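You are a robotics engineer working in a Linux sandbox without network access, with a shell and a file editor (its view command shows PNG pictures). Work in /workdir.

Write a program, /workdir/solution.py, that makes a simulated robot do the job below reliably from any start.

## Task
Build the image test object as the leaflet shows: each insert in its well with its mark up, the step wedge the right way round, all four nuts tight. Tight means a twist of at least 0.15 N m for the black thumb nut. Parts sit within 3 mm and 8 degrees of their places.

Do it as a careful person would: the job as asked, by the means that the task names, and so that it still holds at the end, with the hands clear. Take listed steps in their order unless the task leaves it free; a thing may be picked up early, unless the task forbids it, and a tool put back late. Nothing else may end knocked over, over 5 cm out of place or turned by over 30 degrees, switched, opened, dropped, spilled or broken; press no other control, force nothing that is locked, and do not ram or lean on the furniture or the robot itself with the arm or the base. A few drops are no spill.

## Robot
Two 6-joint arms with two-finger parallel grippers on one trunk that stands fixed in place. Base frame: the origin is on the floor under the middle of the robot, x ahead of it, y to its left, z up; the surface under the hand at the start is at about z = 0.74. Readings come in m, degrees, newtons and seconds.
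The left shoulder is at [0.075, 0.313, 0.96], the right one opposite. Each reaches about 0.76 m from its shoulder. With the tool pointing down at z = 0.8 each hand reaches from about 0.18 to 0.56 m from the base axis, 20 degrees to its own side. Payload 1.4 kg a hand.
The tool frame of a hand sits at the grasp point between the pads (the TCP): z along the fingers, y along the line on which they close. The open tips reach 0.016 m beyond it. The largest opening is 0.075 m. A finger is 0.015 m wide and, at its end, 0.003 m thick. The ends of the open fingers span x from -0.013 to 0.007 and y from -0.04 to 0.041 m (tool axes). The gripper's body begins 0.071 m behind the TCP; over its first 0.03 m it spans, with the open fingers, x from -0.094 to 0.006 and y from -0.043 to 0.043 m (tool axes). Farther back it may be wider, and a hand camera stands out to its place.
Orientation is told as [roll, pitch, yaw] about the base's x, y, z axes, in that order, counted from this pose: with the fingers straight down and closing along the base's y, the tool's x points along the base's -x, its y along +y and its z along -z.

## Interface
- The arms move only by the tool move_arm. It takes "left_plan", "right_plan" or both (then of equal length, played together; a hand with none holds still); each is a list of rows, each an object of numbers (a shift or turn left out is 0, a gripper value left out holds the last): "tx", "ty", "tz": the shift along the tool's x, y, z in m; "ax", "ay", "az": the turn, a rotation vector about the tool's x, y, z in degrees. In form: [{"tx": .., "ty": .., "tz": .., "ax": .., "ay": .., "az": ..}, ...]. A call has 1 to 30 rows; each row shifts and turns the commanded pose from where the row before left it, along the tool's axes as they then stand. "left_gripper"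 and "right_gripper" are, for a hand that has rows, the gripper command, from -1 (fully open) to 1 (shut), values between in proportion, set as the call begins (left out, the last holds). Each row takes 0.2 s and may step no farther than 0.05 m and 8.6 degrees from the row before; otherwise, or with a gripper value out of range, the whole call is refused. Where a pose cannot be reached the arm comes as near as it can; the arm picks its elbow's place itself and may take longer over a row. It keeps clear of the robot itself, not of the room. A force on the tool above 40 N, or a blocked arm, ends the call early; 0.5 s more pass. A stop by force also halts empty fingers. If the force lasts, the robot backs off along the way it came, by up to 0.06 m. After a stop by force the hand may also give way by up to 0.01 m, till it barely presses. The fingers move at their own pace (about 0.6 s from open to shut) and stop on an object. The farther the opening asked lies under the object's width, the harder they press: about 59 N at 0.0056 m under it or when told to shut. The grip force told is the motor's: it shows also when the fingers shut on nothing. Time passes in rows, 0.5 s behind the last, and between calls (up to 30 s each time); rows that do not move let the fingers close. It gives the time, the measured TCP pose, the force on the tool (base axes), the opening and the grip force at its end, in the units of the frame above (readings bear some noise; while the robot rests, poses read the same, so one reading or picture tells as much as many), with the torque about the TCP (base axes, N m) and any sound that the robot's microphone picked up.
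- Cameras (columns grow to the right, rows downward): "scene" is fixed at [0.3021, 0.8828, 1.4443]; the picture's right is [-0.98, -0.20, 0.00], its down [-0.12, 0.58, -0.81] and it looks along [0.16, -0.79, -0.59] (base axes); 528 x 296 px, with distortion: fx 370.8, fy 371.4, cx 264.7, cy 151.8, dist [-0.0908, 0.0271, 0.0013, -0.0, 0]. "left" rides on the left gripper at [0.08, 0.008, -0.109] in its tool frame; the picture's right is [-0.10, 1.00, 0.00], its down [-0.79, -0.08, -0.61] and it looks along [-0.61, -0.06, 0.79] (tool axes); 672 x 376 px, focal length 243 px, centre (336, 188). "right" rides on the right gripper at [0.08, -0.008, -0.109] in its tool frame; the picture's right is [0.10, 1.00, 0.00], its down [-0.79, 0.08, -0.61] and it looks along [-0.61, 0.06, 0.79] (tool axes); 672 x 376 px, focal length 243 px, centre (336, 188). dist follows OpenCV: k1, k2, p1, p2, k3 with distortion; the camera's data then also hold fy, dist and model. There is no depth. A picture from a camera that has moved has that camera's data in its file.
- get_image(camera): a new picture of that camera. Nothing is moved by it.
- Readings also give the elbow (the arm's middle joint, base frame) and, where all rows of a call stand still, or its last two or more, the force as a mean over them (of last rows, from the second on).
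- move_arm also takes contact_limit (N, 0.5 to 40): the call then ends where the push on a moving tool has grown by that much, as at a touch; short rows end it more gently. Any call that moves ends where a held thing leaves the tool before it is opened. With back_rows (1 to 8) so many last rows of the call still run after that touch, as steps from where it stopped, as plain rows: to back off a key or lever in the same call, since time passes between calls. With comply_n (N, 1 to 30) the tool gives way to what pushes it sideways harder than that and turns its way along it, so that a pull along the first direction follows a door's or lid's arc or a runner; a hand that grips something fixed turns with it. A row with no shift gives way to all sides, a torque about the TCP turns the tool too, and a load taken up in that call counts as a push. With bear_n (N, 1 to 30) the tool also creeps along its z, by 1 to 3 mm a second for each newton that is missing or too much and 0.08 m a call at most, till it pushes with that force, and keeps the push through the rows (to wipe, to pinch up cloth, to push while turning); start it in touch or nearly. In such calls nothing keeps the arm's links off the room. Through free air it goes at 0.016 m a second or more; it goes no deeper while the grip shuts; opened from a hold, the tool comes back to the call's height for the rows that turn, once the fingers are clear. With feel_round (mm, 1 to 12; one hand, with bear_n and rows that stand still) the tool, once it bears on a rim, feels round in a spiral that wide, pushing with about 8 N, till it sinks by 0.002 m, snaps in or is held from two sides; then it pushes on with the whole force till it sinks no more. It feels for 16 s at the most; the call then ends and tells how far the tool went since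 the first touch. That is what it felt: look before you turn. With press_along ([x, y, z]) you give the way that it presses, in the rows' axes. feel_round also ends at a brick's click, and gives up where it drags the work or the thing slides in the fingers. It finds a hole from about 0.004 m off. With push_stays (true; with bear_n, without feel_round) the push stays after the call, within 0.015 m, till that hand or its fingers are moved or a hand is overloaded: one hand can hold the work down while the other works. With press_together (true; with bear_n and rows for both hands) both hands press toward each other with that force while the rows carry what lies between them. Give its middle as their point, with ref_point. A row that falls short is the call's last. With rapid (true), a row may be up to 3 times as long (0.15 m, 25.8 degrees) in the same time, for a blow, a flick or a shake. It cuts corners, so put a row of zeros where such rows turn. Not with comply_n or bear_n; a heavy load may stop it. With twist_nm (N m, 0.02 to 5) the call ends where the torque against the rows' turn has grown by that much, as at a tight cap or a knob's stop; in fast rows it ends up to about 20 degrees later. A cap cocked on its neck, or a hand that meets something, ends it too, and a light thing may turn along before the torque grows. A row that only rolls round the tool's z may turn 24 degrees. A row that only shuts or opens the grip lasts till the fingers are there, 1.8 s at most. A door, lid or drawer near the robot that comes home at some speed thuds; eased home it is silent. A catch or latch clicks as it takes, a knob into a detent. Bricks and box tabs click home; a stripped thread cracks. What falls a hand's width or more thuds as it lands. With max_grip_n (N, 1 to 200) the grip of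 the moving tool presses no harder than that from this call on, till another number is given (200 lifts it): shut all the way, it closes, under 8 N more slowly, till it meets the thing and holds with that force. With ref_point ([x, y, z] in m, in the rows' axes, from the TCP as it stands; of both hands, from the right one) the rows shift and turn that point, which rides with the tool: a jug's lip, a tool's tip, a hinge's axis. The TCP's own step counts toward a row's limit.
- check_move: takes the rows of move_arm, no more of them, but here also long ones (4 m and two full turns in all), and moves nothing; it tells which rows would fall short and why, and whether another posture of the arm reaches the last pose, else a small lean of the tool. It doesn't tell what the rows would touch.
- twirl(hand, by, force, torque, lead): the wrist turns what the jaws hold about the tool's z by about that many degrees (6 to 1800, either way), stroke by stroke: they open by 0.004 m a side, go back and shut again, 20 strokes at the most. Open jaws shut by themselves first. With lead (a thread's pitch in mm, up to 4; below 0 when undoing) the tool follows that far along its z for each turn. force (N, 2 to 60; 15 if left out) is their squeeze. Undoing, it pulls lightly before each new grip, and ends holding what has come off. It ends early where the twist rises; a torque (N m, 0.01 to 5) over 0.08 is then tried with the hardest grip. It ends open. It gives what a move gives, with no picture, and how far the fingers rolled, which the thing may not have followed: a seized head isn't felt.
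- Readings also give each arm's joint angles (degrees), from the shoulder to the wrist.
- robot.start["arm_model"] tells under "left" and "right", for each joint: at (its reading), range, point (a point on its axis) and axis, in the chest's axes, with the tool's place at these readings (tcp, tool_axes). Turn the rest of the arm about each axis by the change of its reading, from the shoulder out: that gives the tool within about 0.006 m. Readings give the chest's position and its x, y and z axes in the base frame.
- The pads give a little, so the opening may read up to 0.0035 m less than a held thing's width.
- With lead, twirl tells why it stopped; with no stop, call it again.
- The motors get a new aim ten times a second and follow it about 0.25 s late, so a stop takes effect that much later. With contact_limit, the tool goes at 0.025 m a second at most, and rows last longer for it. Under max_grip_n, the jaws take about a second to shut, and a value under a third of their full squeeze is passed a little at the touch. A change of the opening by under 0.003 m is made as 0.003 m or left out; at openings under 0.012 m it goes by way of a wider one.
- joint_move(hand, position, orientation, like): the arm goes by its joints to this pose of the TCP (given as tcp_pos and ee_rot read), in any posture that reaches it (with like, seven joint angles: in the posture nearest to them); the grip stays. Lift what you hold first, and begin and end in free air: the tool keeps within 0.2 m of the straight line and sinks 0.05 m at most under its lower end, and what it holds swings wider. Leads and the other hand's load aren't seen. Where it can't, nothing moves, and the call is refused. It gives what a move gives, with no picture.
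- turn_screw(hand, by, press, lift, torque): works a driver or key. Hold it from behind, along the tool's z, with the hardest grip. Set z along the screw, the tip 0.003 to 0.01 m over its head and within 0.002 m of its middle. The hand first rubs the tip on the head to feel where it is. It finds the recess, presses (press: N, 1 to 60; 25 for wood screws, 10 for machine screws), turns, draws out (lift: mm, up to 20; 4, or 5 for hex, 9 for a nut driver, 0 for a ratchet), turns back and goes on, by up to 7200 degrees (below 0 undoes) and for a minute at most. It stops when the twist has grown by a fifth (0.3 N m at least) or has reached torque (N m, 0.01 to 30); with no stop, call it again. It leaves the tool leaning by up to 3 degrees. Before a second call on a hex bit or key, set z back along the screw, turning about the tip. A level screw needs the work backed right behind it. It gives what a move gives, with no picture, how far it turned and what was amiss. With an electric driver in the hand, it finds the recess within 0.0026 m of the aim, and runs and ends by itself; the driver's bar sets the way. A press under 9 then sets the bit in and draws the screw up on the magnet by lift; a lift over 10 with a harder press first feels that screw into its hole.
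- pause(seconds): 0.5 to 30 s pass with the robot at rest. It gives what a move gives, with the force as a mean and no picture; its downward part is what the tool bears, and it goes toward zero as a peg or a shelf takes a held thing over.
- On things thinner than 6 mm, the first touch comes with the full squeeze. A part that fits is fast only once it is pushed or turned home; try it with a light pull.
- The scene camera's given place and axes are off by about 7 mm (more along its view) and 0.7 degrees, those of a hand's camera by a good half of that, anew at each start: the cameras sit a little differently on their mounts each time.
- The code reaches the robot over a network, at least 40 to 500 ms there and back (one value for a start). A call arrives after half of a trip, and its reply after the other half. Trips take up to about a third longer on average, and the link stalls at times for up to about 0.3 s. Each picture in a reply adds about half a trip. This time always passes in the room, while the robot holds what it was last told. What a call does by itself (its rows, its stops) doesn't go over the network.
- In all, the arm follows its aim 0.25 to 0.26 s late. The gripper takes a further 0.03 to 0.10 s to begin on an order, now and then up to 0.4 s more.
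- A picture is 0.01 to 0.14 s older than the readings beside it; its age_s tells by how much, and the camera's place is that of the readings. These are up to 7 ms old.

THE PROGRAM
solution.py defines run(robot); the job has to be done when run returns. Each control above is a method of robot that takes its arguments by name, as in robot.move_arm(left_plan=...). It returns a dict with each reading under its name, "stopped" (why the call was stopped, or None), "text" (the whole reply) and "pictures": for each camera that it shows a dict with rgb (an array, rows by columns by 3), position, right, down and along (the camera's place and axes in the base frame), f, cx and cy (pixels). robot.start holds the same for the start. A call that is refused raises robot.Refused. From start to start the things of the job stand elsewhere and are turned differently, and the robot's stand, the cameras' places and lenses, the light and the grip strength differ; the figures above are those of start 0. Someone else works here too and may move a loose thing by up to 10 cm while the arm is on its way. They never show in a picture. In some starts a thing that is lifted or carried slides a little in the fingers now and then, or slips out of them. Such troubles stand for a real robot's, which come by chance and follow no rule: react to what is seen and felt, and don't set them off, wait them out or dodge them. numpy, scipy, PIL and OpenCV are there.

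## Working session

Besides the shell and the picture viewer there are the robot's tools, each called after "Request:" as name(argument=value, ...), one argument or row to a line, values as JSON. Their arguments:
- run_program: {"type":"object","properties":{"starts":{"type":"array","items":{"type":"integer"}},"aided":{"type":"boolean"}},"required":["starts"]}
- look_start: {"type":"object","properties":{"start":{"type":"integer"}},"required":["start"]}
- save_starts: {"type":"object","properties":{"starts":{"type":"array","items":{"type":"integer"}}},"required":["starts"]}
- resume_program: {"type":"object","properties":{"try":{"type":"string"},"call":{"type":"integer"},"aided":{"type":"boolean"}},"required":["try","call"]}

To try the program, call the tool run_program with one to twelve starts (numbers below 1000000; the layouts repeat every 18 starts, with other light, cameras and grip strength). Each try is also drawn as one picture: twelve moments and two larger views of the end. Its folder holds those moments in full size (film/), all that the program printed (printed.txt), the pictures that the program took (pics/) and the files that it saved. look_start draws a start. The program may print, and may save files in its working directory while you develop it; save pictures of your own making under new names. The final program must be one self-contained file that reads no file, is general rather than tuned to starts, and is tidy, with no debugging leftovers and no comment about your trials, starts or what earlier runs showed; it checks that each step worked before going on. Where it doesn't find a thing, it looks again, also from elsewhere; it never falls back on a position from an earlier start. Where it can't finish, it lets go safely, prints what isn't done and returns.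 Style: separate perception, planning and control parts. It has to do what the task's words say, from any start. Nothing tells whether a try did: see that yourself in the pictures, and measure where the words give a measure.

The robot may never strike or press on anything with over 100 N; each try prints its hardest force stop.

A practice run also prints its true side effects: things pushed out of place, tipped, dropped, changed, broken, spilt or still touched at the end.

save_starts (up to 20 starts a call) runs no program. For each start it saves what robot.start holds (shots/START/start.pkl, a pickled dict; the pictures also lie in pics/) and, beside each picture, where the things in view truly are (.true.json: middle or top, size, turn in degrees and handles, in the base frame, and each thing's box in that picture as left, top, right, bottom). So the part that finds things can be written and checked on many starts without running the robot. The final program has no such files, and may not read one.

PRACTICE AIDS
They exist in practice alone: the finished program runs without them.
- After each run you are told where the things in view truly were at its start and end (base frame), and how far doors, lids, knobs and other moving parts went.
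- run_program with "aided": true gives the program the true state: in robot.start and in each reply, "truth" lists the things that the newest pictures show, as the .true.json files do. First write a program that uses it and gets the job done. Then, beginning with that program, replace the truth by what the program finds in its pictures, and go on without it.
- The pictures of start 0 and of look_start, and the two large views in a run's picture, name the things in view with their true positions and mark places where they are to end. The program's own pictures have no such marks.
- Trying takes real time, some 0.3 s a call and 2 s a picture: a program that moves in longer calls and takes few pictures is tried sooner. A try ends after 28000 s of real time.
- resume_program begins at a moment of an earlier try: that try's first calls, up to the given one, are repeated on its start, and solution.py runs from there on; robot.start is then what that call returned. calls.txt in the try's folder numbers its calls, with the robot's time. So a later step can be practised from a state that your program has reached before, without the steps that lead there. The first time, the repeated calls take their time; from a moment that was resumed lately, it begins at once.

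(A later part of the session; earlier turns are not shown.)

```bash
cd /workdir && cat src/g_plan.py
```

```text
from f_model import *
# ----------------------------------------------------------------------------
# Planning: clearance, paths and viewpoints
# ----------------------------------------------------------------------------

LOW_THINGS = (0, 0, 0, 1, 1, 0, TABLE + 0.035)


@functools.lru_cache(maxsize=None)
def hand_points(width):
    return np.vstack([filled(solid) for solid in hand_solids(width) + [CAMERA_BOX]])


def clearance(points, blocks, enough=0.03):
    """The least gap between points and blocks. Passing over a block counts 4 mm more."""
    low, high = points.min(0), points.max(0)
    size = (np.hypot(blocks[:, 3], blocks[:, 4]) + blocks[:, 5] + enough)[:, None]
    near = ((blocks[:, :2] > low[:2] - size) & (blocks[:, :2] < high[:2] + size)).all(1)
    least = enough
    for x, y, yaw, half_x, half_y, rounding, top in blocks[near & (blocks[:, 6] > low[2] - enough)]:
        lower = points[points[:, 2] < top + least]
        east, north, (cosine, sine, _) = lower[:, 0] - x, lower[:, 1] - y, heading(yaw)
        beside = np.hypot(np.maximum(np.abs(east * cosine + north * sine) - half_x, 0),
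                          np.maximum(np.abs(north * cosine - east * sine) - half_y, 0)) - rounding
        least = np.maximum(beside, lower[:, 2] - top + 0.004).min(initial=least)
    return least


def halos(blocks):
    """The room that tall heaps on the table may take if they overhang."""
    tall = blocks[len(TRUNK):][blocks[len(TRUNK):, 6] > TABLE + 0.08]
    return tall[tall[:, 3] == 0][::2] + (0, 0, 0, 0, 0, 0.07, 0.03)


def eased(steps):
    """Shares of a way that is that many full steps long, slow at both ends."""
    count = max(1, math.ceil(steps) + 1)
    sizes = np.minimum(1, np.minimum((np.arange(count) + 1) / 2, (count - np.arange(count) - 0.3) / 2))
    while steps / sizes.sum() > 1:
        sizes = np.insert(sizes, len(sizes) // 2, 1)
    return np.cumsum(sizes) / sizes.sum()


def follow(model, start, tools):
    """The joint path through some tool poses; None if one is out of reach."""
    path = [start]
    for tool in tools:
        path.append(model.solve(tool, path[-1], elbow=15.5, margin=0.5))
        if path[-1] is None:
            return None
    return path[1:]


def line(model, start, goal, pace=0.015):
    """A straight path from some joints to a tool pose, in steps of at most pace."""
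    tool = model.tool(start)
    way = difference(goal, tool)
    steps = max(np.linalg.norm(way[:3]) / pace, np.linalg.norm(way[3:]) / 6)
    return follow(model, start, [nudged(tool, way * share) for share in eased(steps)])


def rolls(tool, frame, angle):
    """Tool poses that turn about a frame's z, in quick rows."""
    return [spun(frame, angle * share) @ inverse(frame) @ tool for share in eased(abs(angle) / 22)]


def sweep(model, start, goal):
    """A smooth joint path that does not sag below the line between its ends."""
    tools = [model.tool(start + (goal - start) * share) for share in np.linspace(0, 1, 7)]
    steps = np.array([difference(after, before) for before, after in zip(tools, tools[1:])])
    length = np.maximum(np.linalg.norm(steps[:, :3], axis=1) / 0.036, np.linalg.norm(steps[:, 3:], axis=1) / 7)
    path = []
    for share in eased(6 * length.max()):
        joints = start + (goal - start) * share
        tool = model.tool(joints)
        sag = tools[0][2, 3] + share * (tools[-1][2, 3] - tools[0][2, 3]) - tool[2, 3]
        raised = model.solve(shifted(tool, sag * UP), joints) if sag > 0.002 else None
        path.append(joints if raised is None else raised)
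    return path


def lift(model, start, level, pace=0.025):
    """A path that raises the tool to a level, and draws it in where the arm would not reach that high."""
    tool, path, drawn = model.tool(start), [start], 0.0
    rise, inward = level - tool[2, 3], -heading(model.azimuth(tool[:3, 3]))
    for share in eased(rise / pace) if rise > 0.002 else []:
        while not (step := follow(model, path[-1], [shifted(tool, share * rise * UP + drawn * inward)])):
            drawn += 0.004
            if drawn > share * rise:
                return None
        path += step
    return path


def route(model, start, goal, points, blocks):
    """A path up, across and down that keeps some points of the tool frame well clear of the blocks."""
    lowest = min(model.tool(joints)[2, 3] for joints in (start, goal))
    blocks, options = np.vstack([blocks, halos(blocks), LOW_THINGS]), []
    for rise in (0, 0.015, 0.03, 0.045, 0.06, 0.08, 0.1, 0.12, 0.15):
        up, down = (lift(model, joints, lowest + rise) for joints in (start, goal))
        if up is None or down is None:
            break
        across = sweep(model, up[-1], down[-1])
        gap = min(clearance(apply(model.tool(joints), points), blocks) for joints in up[-1:] + across)
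        options.append((gap - 0.05 * rise if gap > 0 else rise - 1, up[1:] + across + down[-2::-1]))
        if gap > 0.018:
            break
    return max(options, key=lambda option: option[0])[1]


def viewpoint(model, blocks, target, height, swing, least_tilt=0):
    """Joints from which the camera, that high above target, sees it clear of the fingers."""
    for rise, tilt in itertools.product((0, 0.03, 0.06), range(least_tilt, 45, 5)):
        tool = tool_pose((0, 0, 0), model.azimuth(target) + model.side * swing, tilt)
        ray = tool[:3, :3] @ (-0.3, 0, 0.95)
        tool = shifted(tool, target - ray * (height + rise) / -ray[2] - tool[:3, :3] @ model.mount[:3, 3])
        joints = model.solve(tool, elbow=32)
        if joints is not None and clearance(apply(tool, hand_points(OPEN)), blocks) > 0.025:
            return joints
    return None


# ----------------------------------------------------------------------------
# Planning: how to take a part and where to put it
# ----------------------------------------------------------------------------

YAWS, TILTS = np.arange(0, 360, 18), np.arange(-40, 50, 10)
TAKING, LEAVING = 0.018, 0.007
FINGER_TIPS = box((-0.005, 0.006), (0,), (0.016,))
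TIP_FROM, TIP_TO = -28, 42
RELAY_EFFORT, DETOUR_EFFORT = 4.0, 25.0


def grasp_pose(kind, yaw, tilt):
    """The tool's pose in the frame of a standing part."""
    tool = tool_pose((0, 0, 0), yaw, tilt)
    pad, tips = apply(tool, (0, 0, 0.011)), apply(tool, FINGER_TIPS)
    return shifted(tool, (-pad[0], kind.balance - pad[1], kind.grip - kind.height / 2 - tips[:, 2].min()))


def headroom(kind, frame, tool):
    """How far the tool must rise for its finger tips to be level with the top of a part."""
    return apply(frame, kind.corners)[:, 2].max() - apply(tool, FINGER_TIPS)[:, 2].min()


def effort(model, tool, width, blocks):
    """How awkward a tool pose is, by a straight elbow, a wrist near its end and things close by."""
    joints = model.solve(tool, elbow=24, margin=3) if model.distance(tool[:3, 3]) < 0.7 else None
    if joints is None or model.solve(shifted(tool, 0.04 * UP), joints, elbow=19, margin=2.5) is None:
        return math.inf
    points = apply(tool, hand_points(round(width, 3)))
    gap = min(clearance(points, blocks, 0.008), clearance(points, TRUNK, 0.04) - 0.019)
    if gap < 0.001:
        return math.inf
    elbow = joints[2] + min(0, model.bend(joints)[2])
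    closeness = ((0.008 - gap) / 0.004) ** 2 + (clearance(points[::7], halos(blocks), 0) / 0.02) ** 2
    return (max(0, 52 - elbow) / 14) ** 2 + (joints[5] / 110) ** 4 + closeness


def efforts(model, kind, frame, room, blocks, least_tilt, yaws):
    """The efforts of holding a part at frame, by tilt and by yaw. Fingers that point backward are a last resort."""
    table = np.full((len(TILTS), len(YAWS)), math.inf)
    for row, column in np.argwhere(np.outer(TILTS >= least_tilt, yaws)):
        tool = frame @ grasp_pose(kind, YAWS[column], TILTS[row])
        table[row, column] = effort(model, tool, kind.width + room, blocks)
    return table + ((TILTS / 28) ** 2 + 5 * (TILTS < 0))[:, None]


def spins(kind):
    return range(0, 360, kind.symmetry or YAWS[1])


def stroke(model, frame, blocks):
    """The effort of turning a nut at frame clockwise, and the hand's first and last yaw in that frame."""
    yaws = model.azimuth(frame[:3, 3]) - yaw_of(frame) + np.arange(108, -109, -12)
    gains = [1 - effort(model, frame @ grasp_pose(NUT, yaw, 0), NUT.width + 0.01, blocks) / 6 for yaw in yaws]
    gain, first, last = max((sum(gains[first:last + 1]), first, last)
                            for first, last in itertools.combinations(range(len(yaws)), 2))
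    return 8 * (1 - gain / len(yaws)) if gain > 3 else math.inf, yaws[first], yaws[last]


def seat_efforts(model, bench, seat, blocks):
    """The efforts of seating a part, by the tilt and the yaw with which it was taken."""
    kind, frame = seat.kind, bench.home(seat)
    if kind is NUT:
        return np.where(TILTS == 0, stroke(model, frame, blocks)[0], math.inf)[:, None] + np.zeros(len(YAWS))
    table = 1.5 * np.maximum(*(efforts(model, kind, shifted(frame, rise * UP), LEAVING, blocks, 0, kind.takes(YAWS))
                               for rise in (0, seat.depth)))
    return np.min([np.roll(table, -spin // YAWS[1], 1) for spin in spins(kind)], 0)


def free_spots(bench, kind, hands, near, but=None):
    """Bare spots of the table, well apart: first those near some points, handy for (arm, tilt) pairs and
    far from tall things."""
    spots = bench.ground.grid[::4, ::4].reshape(-1, 3)
    spots = spots[(bench.ground.room(spots) > kind.span + 0.018) & (spots[:, 0] > 0.25)]
    costs = sum(np.linalg.norm(spots - point, axis=1) for point in near) / 0.1
    for model, tilt in hands:
        costs += (np.maximum(0, np.abs(model.distance(spots) - 0.35 - 0.004 * tilt) - 0.06) / 0.03) ** 2
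        costs += (np.maximum(0, 0.29 + 0.002 * tilt - spots[:, 0]) / 0.03) ** 2
    heaps = np.array([heap[:2] for heap in bench.ground.heaps() if heap[6] > TABLE + 0.08] or [(0, 0)])
    costs += (np.maximum(0, 0.22 - cdist(spots[:, :2], heaps).min(1)) / 0.02) ** 2
    blocks, given = bench.things(but), []
    for spot in spots[np.argsort(costs)]:
        if (all(np.linalg.norm(spot - other) > 0.05 for other in given)
                and clearance(spot[None] - 0.1 * UP, blocks, 0.2) > kind.span + 0.03):
            given.append(spot)
            yield pose(spot + UP * kind.height / 2)


def choose_grasp(bench, models, part, seat, room):
    """The arm and the grasp with which to take a part, and the pose at which to set it down and
    take it anew, if it does not go straight to its seat. None if there is no way."""
    kind, blocks = part.kind, bench.blocks(part)
    takes = {model: efforts(model, kind, part.pose, room, blocks, TILTS[0], kind.takes(YAWS)) for model in models}
    leaves = {model: seat_efforts(model, bench, seat, blocks) for model in models}
    options = [(takes[model] + leaves[model], model, None) for model in models]
    for giver, taker in itertools.product(models, repeat=2):
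        least = takes[giver].min() + min(leaves[taker].min(), DETOUR_EFFORT) + RELAY_EFFORT
        hands = [(giver, TILTS[takes[giver].min(1).argmin()]), (taker, TILTS[leaves[taker].min(1).argmin()])]
        for spot in itertools.islice(free_spots(bench, kind, hands, (part.pose[:3, 3], bench.plate[:3, 3]), part), 5):
            if least + 1 >= min(option[0].min() for option in options):
                break
            tables = {model: efforts(model, kind, spot, TAKING, blocks, min(0, hands[0][1]), YAWS >= 0)
                      for model in {giver, taker}}
            for shift, yaw in enumerate(YAWS):
                there = {model: np.roll(table, -shift, 1) for model, table in tables.items()}
                onward = min((there[taker] + leaves[taker]).min(), DETOUR_EFFORT) + RELAY_EFFORT
                options.append((takes[giver] + there[giver] + onward, giver, spun(spot, yaw)))
    table, model, spot = min(options, key=lambda option: option[0].min())
    row, column = np.unravel_index(table.argmin(), table.shape)
    return (model, grasp_pose(kind, YAWS[column], TILTS[row]), spot) if table.min() < math.inf else None


def fallen_grasps(kind, frame, tilts, ways):
    """Tool poses that take a fallen part in so many ways round, the first with its top end ahead of the camera."""
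    height = np.ptp(apply(frame, kind.corners)[:, 2])
    body = Kind(kind.name, kind.width, height, max(0.003, height / 2 - 0.007))
    yaws = YAWS if lean_of(frame) > 135 else bearing(frame[:3, 2]) + np.arange(ways) * 360 / ways
    return [flat_pose(*frame[:3, 3], yaw) @ grasp_pose(body, 0, tilt) for yaw in yaws for tilt in tilts]


def choose_righting(bench, models, part, room):
    """As choose_grasp, for a fallen part: the hand tips it by nearly a quarter turn toward upright,
    or else lays it where it can do so next."""
    kind, blocks, options = part.kind, bench.blocks(part), []
    tip = lean_of(part.pose) - 90 * (lean_of(part.pose) > 100)

    def easiest(model, frame, tilts, ways, room):
        grasps = [inverse(frame) @ tool for tool in fallen_grasps(kind, frame, tilts, ways)]
        return sorted(((effort(model, frame @ grasp, kind.across(grasp) + room, blocks), grasp) for grasp in grasps),
                      key=lambda option: option[0])[:6]

    for model in models:
        tippings = easiest(model, part.pose, [TIP_FROM], 1 + kind.reversible, room)
        shiftings = easiest(model, part.pose, TILTS, 4, room)
        spots = itertools.islice(free_spots(bench, kind, [(model, -10)], [part.pose[:3, 3]], part), 8)
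        for spot, swing in itertools.product(spots, range(-60, 61, 30)):
            yaw = model.azimuth(spot[:3, 3]) + swing
            lying = lying_pose(spot[:3, 3], yaw) if lean_of(part.pose) < 135 else overturned(spun(spot, yaw))
            lying, tipped = kind.resting(lying, TABLE), tool_pose(spot[:3, 3], yaw, min(TIP_FROM + tip, TIP_TO))
            later = easiest(model, lying, [TIP_FROM], 1, TAKING)[0][0] + DETOUR_EFFORT
            moves = [(cost, grasp, kind.resting(tipped @ pose(rotation=grasp[:3, :3].T), TABLE))
                     for cost, grasp in tippings]
            moves += [(cost + later, grasp, lying) for cost, grasp in shiftings]
            options += [(cost + effort(model, goal @ grasp, kind.across(grasp) + LEAVING, blocks), model, grasp, goal)
                        for cost, grasp, goal in moves if cost < math.inf]
    best = min(options, key=lambda option: option[0], default=[math.inf])
    return best[1:] if best[0] < math.inf else None


def choose_spin(model, kind, grip, frame, blocks):
    """The turn about its axis with which a held part is put at frame most easily; None if none will do."""
    cost, spin = min((effort(model, spun(frame, spin) @ inverse(grip), kind.width + LEAVING, blocks), spin)
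                     for spin in spins(kind))
    return spin if cost < math.inf else None


# ----------------------------------------------------------------------------
# Planning: bringing the plate within reach
# ----------------------------------------------------------------------------

WEB = Kind("web between two wells", 0.015, WELL_DEPTH, 0.0025)
LEDGE = Kind("ledge beside the slot", PLATE_HALF[0] - SLOT[0] - SLOT_HALF[0], WELL_DEPTH, 0.0025)
PLATE_RIM = np.vstack([rectangle_edges((0, 0, 0), *PLATE_HALF, ANY, 0.016)[:, :2], PLATE_CORNERS[:, :2]])


def handles(bench):
    """What the plate can be slid by, as far as it is built: a kind, and frames in the plate's own."""
    for seat in reversed(bench.filled):
        if seat.kind in (COVER, WEDGE):
            return seat.kind, [seat.frame] + [spun(seat.frame, yaw) for yaw in (45, 90, 135) if seat.kind is COVER]
    if bench.filled:
        return LEDGE, [pose((PLATE_HALF[0] - LEDGE.width / 2, 0, -WELL_DEPTH / 2))]
    return WEB, [flat_pose(x, y, -WELL_DEPTH / 2, yaw)
                 for x, y, yaw in ((0.003, 0, 0), (-0.016, 0.019, 90), (-0.016, -0.019, 90))]


def carried(places, points):
    """Points of the plate's frame for rows of x, y and yaw."""
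    turned = np.exp(1j * np.radians(places[..., 2:])) * (points @ (1, 1j))
    return np.stack([turned.real, turned.imag], -1) + places[..., None, :2]


def place_efforts(bench, models, places):
    """How awkward the seats still to be worked on are with the plate at each of these places."""
    total = np.zeros(len(places))
    for seat in bench.filled[-1:] + bench.open_seats():
        points = carried(places, seat.frame[None, :2, 3])[:, 0]
        sources = np.array([part.pose[:3, 3] for part in bench.likeliest(seat.kind)] or [WORK_CENTRE])
        supplier = min(models, key=lambda model: model.distance(sources).mean())
        handy, scale = (0.42, 0.018) if seat.kind is NUT else (0.47, 0.04)
        total += np.min([(np.maximum(0, model.distance(points) - handy) / scale) ** 2
                         + RELAY_EFFORT * (model is not supplier) for model in models], 0)
        total += (np.maximum(0, 0.275 - points[:, 0]) / 0.018) ** 2
    return total


def plate_route(bench, models):
    """Places (x, y, yaw) over which to slide the plate: out to a free spot, round, and to its goal."""
    start = np.r_[bench.plate[:2, 3], yaw_of(bench.plate)]
    xs, ys = np.arange(0.28, 0.5, 0.01), np.arange(-0.16, 0.17, 0.01)
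    goals = box(xs, ys, start[2] + np.arange(-100, 101, 10))
    gaps = bench.room(carried(goals, PLATE_RIM)).min(1)
    costs = (place_efforts(bench, models, goals) + np.abs(goals[:, 2] - start[2]) / 90
             + (np.maximum(0, 0.016 - gaps) / 0.004) ** 2)
    if place_efforts(bench, models, start[None])[0] < costs.min() + (10 if bench.filled else 3):
        return []
    options = []
    for index in np.argsort(costs)[:200:5]:
        turning = box(xs, ys)
        corners = [np.broadcast_to(start, (len(turning), 3)), np.insert(turning, 2, start[2], 1),
                   np.insert(turning, 2, goals[index, 2], 1), np.broadcast_to(goals[index], (len(turning), 3))]
        ways = np.hstack([np.linspace(first, last, 12, axis=1) for first, last in zip(corners, corners[1:])])
        gaps = bench.room(carried(ways, PLATE_RIM)).min(2)
        totals = (costs[index] + ((np.maximum(0, 0.016 - gaps) / 0.005) ** 2).mean(1) * 4
                  + np.linalg.norm(np.diff(ways[..., :2], axis=1), axis=2).sum(1) / 0.1)
        options.append((totals.min(), [corner[totals.argmin()] for corner in corners]))
    corners = min(options, key=lambda option: option[0])[1]
    return [first + (last - first) * share for first, last in zip(corners, corners[1:]) if np.any(first != last)
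            for share in eased(np.linalg.norm((last - first) / (0.012, 0.012, 5)))]


def choose_haul(bench, models, places):
    """The arm, the handle and the hold (in the plate's frame) that slide the plate over the most of these places."""
    plates = [levelled(bench.plate, PLATE_TOP)] + [flat_pose(x, y, PLATE_TOP, yaw) for x, y, yaw in places]
    blocks, (kind, frames), options = bench.blocks(bench.plate), handles(bench), []
    for model, frame, yaw, tilt in itertools.product(models, frames, (90, 270), (-15, 0, 10, 20, 27)):
        hold = frame @ grasp_pose(kind, yaw, tilt)
        costs = list(itertools.takewhile(math.isfinite, (effort(model, plate @ hold, kind.width + 0.005, blocks)
                                                         for plate in plates)))
        if len(costs) > 1:
            cost = costs[0] + (tilt / 15) ** 2 + 100 * math.hypot(*frame[:2, 3]) + 20 * (1 - len(costs) / len(plates))
            options.append((cost, model, kind, hold, plates[1:len(costs)]))
    return min(options, key=lambda option: option[0])[1:] if options else None
```

```bash
cd /workdir && cat src/e_bench.py src/h_arm.py
```

```text
from d_parts import *
# ----------------------------------------------------------------------------
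# Perception: the leaflet's seats, and what is known of the bench
# ----------------------------------------------------------------------------

TRUNK = np.array([(0, 0, 0, 0.165, 0.5, 0, 0.865)] + [(0.075, y, 0, 0, 0, 0.07, 1.05) for y in (0.313, -0.313)])
COVER_TOP = SPACER.height + COVER.sheet


class Seat:
    """A part's place on the plate. depth is how far the part goes down from where it first touches,
    sunk how much of it is then hidden in a hollow, and play how far its mark may be turned."""

    def __init__(self, kind, place, foot, depth, hollow=False):
        self.kind, self.depth, self.sunk = kind, depth, depth + 0.001 if hollow else -0.001
        self.frame, self.play = pose((*place, foot + kind.height / 2)), 5.5

    def flaw(self, lodging):
        """How far a pose, from that of the seat, is from home. Up to 1 will do."""
        yaw = wrap(yaw_of(lodging), self.kind.symmetry) if self.kind.symmetry else 0
        return max(lodging[2, 3] / (0.004 if self.kind is SPACER else 0.0025), abs(yaw) / self.play)


def leaflet():
    """The seats in the order of the leaflet's steps. The nuts begin farthest from the loose inserts."""
    wells = {BLUE: [(-1, 1), (0, 0), (1, -1)], YELLOW: [(0, 1), (1, 0), (-1, -1)], GREEN: [(1, 1), (-1, 0), (0, -1)]}
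    return ([Seat(kind, WELLS[well], -WELL_DEPTH, WELL_DEPTH, True) for kind in wells for well in wells[kind]]
            + [Seat(WEDGE, SLOT, -WELL_DEPTH, WELL_DEPTH, True)]
            + [Seat(SPACER, stud, 0, STUD_HEIGHT) for stud in STUDS]
            + [Seat(COVER, (0, 0), SPACER.height, STUD_HEIGHT - SPACER.height)]
            + [Seat(NUT, stud, COVER_TOP, STUD_HEIGHT - COVER_TOP) for stud in sorted(STUDS, reverse=True)]
            + [Seat(PLUG, (0, 0), COVER_TOP, COVER.height - COVER.sheet, True)])


class Part:
    """A loose part as it is remembered. It has a seat only while it sits badly in one."""

    def __init__(self, kind, frame, evidence=0.0, seat=None):
        self.kind, self.pose, self.evidence, self.seat = kind, frame, evidence, seat
        self.range, self.views, self.doubts = math.inf, [], 0

    def update(self, sighting):
        """Takes the pose of the nearest or newest sighting, after all views have judged its rivals."""
        self.evidence += sighting.colour * sighting.quality * (1.5 * sighting.quality - 0.5)
        if sighting.range < max(1.15 * self.range, 0.2):
            self.pose, self.range = self.kind.turned_like(sighting.pose, self.pose), sighting.range
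            self.views.insert(0, sighting.view)
        else:
            self.views.append(sighting.view)
        trials = [[Sighting(view, self.kind, rival, [0.003, 0.003, 0.001, 0.3, 0.3, 3]) for view in self.views[:8]]
                  for rival in self.kind.rivals(self.pose)]
        if trials:
            self.pose = max(trials, key=lambda trial: sum(entry.score for entry in trial))[0].pose

    @property
    def fallen(self):
        return lean_of(self.pose) > 45

    def doubt(self):
        """With each doubt it takes more sightings for the part to count again."""
        self.doubts += 1
        self.evidence, self.range, self.views = -0.3 * self.doubts, math.inf, []


class Ground:
    """A map of the table that counts the views which show each cell, as green table, and as grey tray."""

    CELL, ORIGIN, SIZE = 0.004, np.array([0.16, -0.64]), (320, 150)

    def __init__(self):
        self.grid = np.dstack([np.indices(self.SIZE)[::-1].transpose(1, 2, 0) * self.CELL + self.ORIGIN,
                               np.full(self.SIZE, TABLE)])
        self.seen, self.green, self.grey = np.zeros((3, *self.SIZE), int)

    @property
    def bare(self):
        return 2 * self.green > self.grey

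    def add(self, view):
        colours = cv2.GaussianBlur(view.from_above(self.grid), (3, 3), 0.5)
        near = np.linalg.norm(self.grid - view.eye, axis=2) < 0.45
        self.seen += near & np.isfinite(colours).all(2)
        self.green += near & (likeness(colours, TABLE_HUE, 0.045) > 0.5)
        self.grey += near & (likeness(colours, GREY_HUE, 0.06) > 0.5)

    def clear(self, plate):
        """Takes the table under the plate, and just around it, as bare."""
        under = (np.abs(apply(inverse(plate), self.grid)[..., :2]) < PLATE_HALF + 0.012).all(2)
        self.green[under], self.grey[under] = 1, 0

    def depth_in(self, area):
        """How far each cell lies within an area, specks aside."""
        area = cv2.medianBlur(np.uint8(area), 3)
        return cv2.distanceTransform(area, cv2.DIST_L2, 5) * self.CELL

    def room(self, points, taken=False):
        """The distance from each point to the end of the bare table, less the cells taken; below 0 beyond it."""
        free = self.bare > taken
        field = self.depth_in(free) - self.depth_in(~free)
        cells = np.clip(np.round((points[..., :2] - self.ORIGIN) / self.CELL).astype(int), 0,
                        np.array(self.SIZE[::-1]) - 1)
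        return field[cells[..., 1], cells[..., 0]]

    def heaps(self):
        """Blocks for whatever lies about that is not of the job, taken to rise steeply from its edge."""
        inside = self.depth_in((self.seen > 0) & (self.green + self.grey == 0))[::5, ::5]
        return [(x, y, 0, 0, 0, 0.014, TABLE + min(0.02 + 2 * depth, 0.11))
                for (x, y, _), depth in zip(self.grid[::5, ::5][inside > 0.015], inside[inside > 0.015])]


class Bench:
    """The plate, the seats that are filled, the loose parts and the ground."""

    PLATE_BOX = box(*np.outer(PLATE_HALF, (-1, 1)), (TABLE - PLATE_TOP, STUD_HEIGHT))

    def __init__(self):
        self.plate, self.seats, self.filled, self.parts, self.ground = None, leaflet(), [], [], Ground()

    def blocks(self, but=None):
        """All that stands in the hand's way, but one loose part or the plate."""
        return np.vstack([TRUNK, (0, 0, 0, 1, 1, 0, TABLE), self.things(but)])

    def things(self, but):
        """The blocks of what lies on the table."""
        rows = self.ground.heaps()
        for part in self.loose_parts():
            rows += part.kind.blocks(part.pose) if part is not but else []
        if self.plate is not None and but is not self.plate:
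            plate = levelled(self.plate, PLATE_TOP)
            rows.append((*plate[:2, 3], yaw_of(plate), *PLATE_HALF, 0, PLATE_TOP))
            rows += [(*apply(plate, (*stud, 0))[:2], 0, 0, 0, STUD_RADIUS, PLATE_TOP + STUD_HEIGHT) for stud in STUDS]
            rows += [block for seat in self.filled for block in seat.kind.blocks(self.home(seat))]
        return np.reshape(rows, (-1, 7))

    def room(self, points):
        """The distance from each point to the end of the bare table or to a loose part."""
        grid = self.ground.grid[..., :2]
        return self.ground.room(points, sum(np.linalg.norm(grid - part.pose[:2, 3], axis=2) < part.kind.span
                                            for part in self.loose_parts() if part.kind is not COVER))

    def track_plate(self, view, distance=0.12):
        """Finds the plate in a view, near where it lay if it is still there; returns the fit or None."""
        fit, spread = None, [0.006] * 3 + [1.0] * 3
        if self.plate is not None:
            fit = fit_plate(view, self.filled, [levelled(self.plate, PLATE_TOP)], spread, 50)
        if fit is None or fit.quality < 0.7:
            if self.filled:
                guesses = guesses_by_edges(view, self.filled, self.plate, distance)
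            else:
                guesses = guesses_by_colour(view, WORK_CENTRE if self.plate is None else self.plate[:3, 3], distance)
                spread = [0.02] * 3 + [5] * 3
            fits = filter(None, [fit, fit_plate(view, self.filled, guesses, spread, 90)])
            fit = max(fits, key=lambda fit: fit.support, default=None)
        if fit:
            self.plate = fit.pose
        return fit

    def home(self, seat):
        """Where a seat's part belongs, with the plate taken to lie level on the table as in blocks."""
        return levelled(self.plate, PLATE_TOP) @ seat.frame

    def on_plate(self, frame):
        return (np.abs(apply(inverse(self.plate), frame[:3, 3])[:2]) < PLATE_HALF).all()

    def on_stud(self, frame):
        return np.linalg.norm(apply(inverse(self.plate), frame[:3, 3])[:2] - STUDS, axis=1).min() < 0.01

    def sightings(self, view, kind, centre, distance, fallen):
        """The parts of a kind that show around centre. If they may have fallen, then also on the plate."""
        found = [entry for entry in detect(view, kind, centre, distance, fallen) if not self.on_plate(entry.pose)]
        if fallen:
            deck = PLATE_TOP + (STUD_HEIGHT if kind is COVER else 0 if self.missing(COVER) else COVER_TOP)
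            found += [entry for entry in detect(view, kind, self.plate[:3, 3], 0.125, fallen, deck)
                      if self.on_plate(entry.pose) and not (kind is NUT and self.on_stud(entry.pose))]
        rays = [unit(entry.pose[:3, 3] - view.eye) for entry in found]
        return [entry for entry, ray in zip(found, rays)
                if not any(other.score > entry.score and np.linalg.norm(ray - its) * entry.range < kind.span
                           for other, its in zip(found, rays))]

    def observe(self, views, fallen=False):
        """Remembers the parts that show in some views.

        Kinds that are plain to see come first and then count as hiding the views, so that their
        white or dark spots are not taken for other parts.
        """
        solids = [apply(self.plate, self.PLATE_BOX)]
        if fallen:
            solids = [apply(self.plate @ seat.frame, seat.kind.corners) for seat in self.filled
                      if seat.kind is not COVER]
        for kind in KINDS:
            views = [view.without(solids, 1) for view in views]
            for view in views if self.missing(kind) else []:
                for sighting in self.sightings(view, kind, view.on_level(view.centre * (1, 0.6), TABLE), 0.2, fallen):
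                    if sighting.range < 0.38 and 0.17 < sighting.pose[0, 3] < 0.7:
                        self.remember(sighting)
            solids = [apply(part.pose, kind.corners) for part in self.likeliest(kind)]
            for part in self.parts:
                if part.kind is kind and part.evidence > 0.3 and part not in self.likeliest(kind):
                    part.doubt()

    def remember(self, sighting):
        """Adds a sighting to what is known. Only a close look overrules how a well-known part lies."""
        kind = sighting.kind
        part = next((part for part in self.parts
                     if part.kind is kind and apart(part.pose, sighting.pose) < kind.span + 0.008), None)
        if part is None:
            part = Part(kind, sighting.pose)
            self.parts.append(part)
        if part.evidence < 1 or abs(lean_of(part.pose) - lean_of(sighting.pose)) < 25:
            part.update(sighting)

    def confirm(self, view, part):
        """Looks for a part close to where it is remembered; tells whether it is there."""
        if part.seat and self.track_plate(view) and (lodging := self.lodging(view, part.seat)) is not None:
            part.pose = self.plate @ part.seat.frame @ lodging
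            return True
        spread, kind, guess = [0.006, 0.006, 0.001, 0.3, 0.3, 5], part.kind, part.pose
        if abs(wrap(lean_of(guess), 90)) > 4:
            spread = [0.006, 0.006, 0.004, 6, 6, 6]
        elif not self.on_plate(guess):
            guess = kind.resting(guess, floor_height(view, guess[:3, 3]))
        guesses = [shifted(guess, shift) for shift in np.vstack([np.zeros(3), 0.005 * spokes(6), 0.011 * spokes(12)])]
        best = best_sighting(view, kind, guesses, spread)
        if not best.good or best.quality < 0.75:
            guesses = [other.pose for other in self.sightings(view, kind, guess[:3, 3], 0.05, True)
                       if apart(other.pose, guess) < 0.025 and other.score > 1.25 * best.score * best.good]
            best = best_sighting(view, kind, guesses + [best.pose], spread)
        if best.good:
            part.update(best)
        return best.good

    def lodging(self, view, seat):
        """The pose of its part from that of a seat; None if no such part shows there."""
        frame, kind = self.plate @ seat.frame, seat.kind
        solids = [apply(self.plate @ other.frame, other.kind.corners) for other in self.filled
                  if other.frame[2, 3] > seat.frame[2, 3] - 0.008 and other.kind is not COVER
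                  and apart(self.plate @ other.frame, view.camera) < apart(frame, view.camera) - 0.01]
        if kind is SPACER:
            solids.append(apply(frame, box((-0.003, 0.003), (-0.003, 0.003), (0.009, 0.022))))
        best = best_sighting(view.without(solids, 1), kind, [frame @ way for way in kind.lodgings(seat.depth)],
                             [0.0005, 0.0005, 0.004, 0.5, 0.5, 1], above=seat.sunk - kind.height / 2)
        found = inverse(frame) @ best.pose
        return found if best.quality > 0.45 and best.colour > 0.5 and found[2, 3] > -0.0035 - kind.neck else None

    def open_seats(self):
        return [seat for seat in self.seats if seat not in self.filled]

    def missing(self, kind):
        return sum(seat.kind is kind for seat in self.open_seats())

    def loose_parts(self):
        return [part for kind in KINDS for part in self.likeliest(kind)]

    def likeliest(self, kind):
        """The remembered parts of a kind, no more than there can be."""
        parts = [part for part in self.parts if part.kind is kind and part.evidence > 0.3]
        return sorted(parts, key=lambda part: -part.evidence)[:self.missing(kind)]
from g_plan import *
# ----------------------------------------------------------------------------
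# Control: one arm
# ----------------------------------------------------------------------------

PARK = np.array([-25.0, 15, 90, 70, 90, 0])
GRIP_FORCE = 30


class Setback(Exception):
    """A step did not work."""


class OutOfReach(Setback):
    """An arm cannot take a pose."""


class Arm:
    """Moves an arm along joint paths, making up for the friction and the softness of its joints.

    lags holds how far each joint trails its command, going down and going up. held is the part
    in the fingers and grip its pose in the tool frame.
    """

    def __init__(self, robot, hand):
        self.robot, self.hand, self.model = robot, hand, ArmModel(robot.start, hand)
        self.lags = np.array([[-0.33, -0.7, -0.45, -0.35, -0.45, -0.42], [0.27, 0.7, 0.35, 0.4, 0.45, 0.42]])
        self.gains, self.held, self.grip = np.ones(3), None, None
        self.read(robot.start)
        self.anchor()

    def read(self, reply):
        """Takes the joints from a reply, refined by the tool pose, which is told more finely."""
        self.reply, self.width = reply, reply[self.hand + "_grip_width"]
        joints = np.array(reply[self.hand + "_joint angles"])[JOINTS]
        tool, jacobian = self.model.chain.jacobian(joints)
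        weights = np.array([1000.0] * 3 + [1] * 3)
        system = np.vstack([jacobian * weights[:, None], np.eye(6)])
        wanted = np.r_[difference(read_pose(reply, self.hand), tool) * weights, np.zeros(6)]
        self.joints = joints + np.linalg.lstsq(system, wanted, rcond=None)[0]

    @property
    def tool(self):
        return self.model.tool(self.joints)

    @property
    def held_width(self):
        return self.held.kind.across(inverse(self.grip))

    @property
    def load(self):
        """The force that pulls the tool down."""
        return -self.reply[self.hand + "_contact_force"][2]

    def anchor(self):
        """Sets the commanded pose to the present one, so that it is known exactly."""
        reply, hand = self.reply, self.hand
        self.command, self.adrift = read_pose(reply, hand), False
        with contextlib.suppress(self.robot.Refused):
            self.read(self.robot.joint_move(hand=hand, position=list(reply[hand + "_tcp_pos"]),
                                            orientation=list(reply[hand + "_ee_rot"]),
                                            like=list(reply[hand + "_joint angles"])))

    def commands(self, path, pushes, relax):
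        """Joint commands that lead the path by friction and by the forces to be exerted.

        With relax they end where friction holds the joints from both sides. Also gives the way
        that each joint last went.
        """
        middle, band = self.lags.mean(0), np.diff(self.lags, axis=0)[0] / 2
        load = UP * (self.held.kind.weight if self.held else 0)
        commands, ways = [], np.zeros(6)
        for before, joints, push in zip([self.joints] + path, path, np.broadcast_to(pushes, (len(path), 3))):
            ways = np.where(np.abs(joints - before) > 0.01, np.sign(joints - before), ways)
            commands.append(joints + middle + band * ways + self.model.lean(joints, push + load))
        return commands + [commands[-1], commands[-1] - band * ways] * relax, ways

    def rows(self, commands, scale):
        """The rows for joint commands, rounded as the robot rounds them, with the poses they give."""
        rows, reached = [], self.command
        for joints in commands:
            start, goal = reached, self.model.chain.forward(joints)
            whole = difference(goal, start)
            count = int(max(np.linalg.norm(whole[:3]) / 0.049, np.linalg.norm(whole[3:]) / 8.5) / scale) + 1
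            for part in range(1, count + 1):
                step = inverse(reached) @ nudged(start, whole * part / count)
                shift, spin = np.round(step[:3, 3], 4), np.round(turn_of(step[:3, :3]), 2)
                reached = reached @ pose(shift, turn(spin))
                rows.append((dict(zip(("tx", "ty", "tz", "ax", "ay", "az"), np.r_[shift, spin].tolist())), reached))
        return rows

    def send(self, rows, width, **options):
        if width is not None:
            options[self.hand + "_gripper"] = float(np.clip(1 - 2 * width / OPEN, -1, 1))
        for first in range(0, len(rows), 30):
            plan, poses = zip(*rows[first:first + 30])
            try:
                self.read(self.robot.move_arm(**{self.hand + "_plan": list(plan)}, **options))
            except self.robot.Refused as refusal:
                raise Setback(f"a move was refused ({refusal})") from refusal
            self.command = poses[-1]
            if self.reply["stopped"] or "out of reach" in self.reply["text"]:
                self.command, self.adrift = read_pose(self.reply, self.hand), True
                raise Setback((self.reply["stopped"] or self.out_of_reach()).split(";")[0])
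        if self.held and not self.holds(self.held_width):
            raise Setback(f"the {self.held.kind.name} has left the fingers")

    def play(self, path, width=None, push=0.0, relax=True, free=False, **options):
        """Follows a joint path. From a path through free air it learns the joints' lags."""
        commands, ways = self.commands(path, push, relax)
        self.send(self.rows(commands, 3 if options.get("rapid") else 1), width, **options)
        if free:
            self.lags += 0.5 * np.clip(path[-1] - self.joints, -0.4, 0.4) * [ways < 0, ways > 0]

    def slide(self, *tools, pace=0.01, **options):
        """Goes straight from one tool pose to the next."""
        path = [self.joints]
        for tool in tools:
            path += line(self.model, path[-1], tool, pace) or self.out_of_reach()
        self.play(path[1:], **options)

    def rise(self, height):
        """Goes straight up, or by the shoulder alone where the arm cannot."""
        tool = self.tool
        swing = np.eye(6)[1] * math.degrees(height / self.model.distance(tool[:3, 3]))
        path = lift(self.model, self.joints, tool[2, 3] + height, 0.015)
        self.play(path[1:] if path else [self.joints - swing * share for share in eased(height / 0.015)])

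    def trace(self, tools, **options):
        """Goes through tool poses, one to a row."""
        self.play(follow(self.model, self.joints, tools) or self.out_of_reach(), **options)

    def press(self, tools, depths, **options):
        """Goes through tool poses and bears straight down on each, as if to go so much deeper."""
        give = self.model.chain.jacobian(self.joints)[1][2] @ self.model.lean(self.joints, UP)
        self.trace(tools, push=np.outer(depths, -UP / give), relax=False, **options)

    def twist(self, tools, depth, torque, **options):
        """Presses through tool poses that turn what the fingers hold; tells whether that resisted with a torque."""
        try:
            self.press(tools, depth, twist_nm=torque, **options)
        except Setback as setback:
            if "torque grew" in str(setback):
                return True
            raise
        return False

    def travel(self, goal, blocks, width=None):
        """Goes over all blocks to some joint angles or to a tool pose."""
        joints = goal if goal.ndim == 1 else self.model.solve(goal)
        if joints is None:
            self.out_of_reach()
        if self.adrift:
            self.anchor()
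        points = hand_points(round(max(self.width, width or 0), 2))
        if self.held:
            points = np.vstack([points, apply(self.grip, self.held.kind.bulk)])
        self.play(route(self.model, self.joints, joints, points, blocks), width, free=True)

    def out_of_reach(self):
        raise OutOfReach(f"the {self.hand} arm does not reach there")

    def holds(self, width):
        return abs(self.width + 0.001 - width) < 0.0035

    def close(self, force=GRIP_FORCE):
        self.send([({"tz": 0.0}, self.command)], 0.0, max_grip_n=force)

    def release(self, width):
        """Stops pressing on what the fingers hold, then opens them."""
        self.held = None
        self.play([self.joints], relax=False)
        self.send([({"tz": 0.0}, self.command)], width)

    def picture(self):
        return self.robot.get_image(camera=self.hand)["pictures"][self.hand]

    def look(self, picture=None):
        view = View(picture or self.picture(), self.model.camera(self.joints), self.gains)
        return view.without([apply(self.tool, solid) for solid in hand_solids(self.width)], 3)

    def tune_camera(self):
        """Finds the camera's colour cast and its place on the hand; tells whether the fingers showed."""
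        picture = self.picture()
        self.gains = self.gains * colour_gains(self.look(picture))
        return self.model.find_fingers([self.robot.start["pictures"][self.hand], picture], self.width)

    def find_held(self, view):
        """Corrects the grip by how the held part shows; returns the view without that part."""
        kind, frame = self.held.kind, self.tool @ self.grip
        axes = turn((0, 0, bearing(self.tool[:3, 1]) - 90))
        trials = [(Sighting(view, kind, guess, [0.0007, 0.0005, 0.0025, 0.5, kind.sway, 3], axes=axes,
                            start=shifted(guess, axes @ (x, 0, z))), 1.2 if guess is frame else 1)
                  for guess in [frame] + kind.slips(frame) for x, z in box((0, 0.002, -0.002), (0, -0.003, -0.006))]
        best, _ = max(trials, key=lambda trial: trial[0].score * trial[1])
        if best.quality > 0.5:
            self.grip = inverse(self.tool) @ kind.turned_like(best.pose, frame)
        return view.without([] if kind is COVER else [apply(self.tool @ self.grip, kind.corners)], 2)
```

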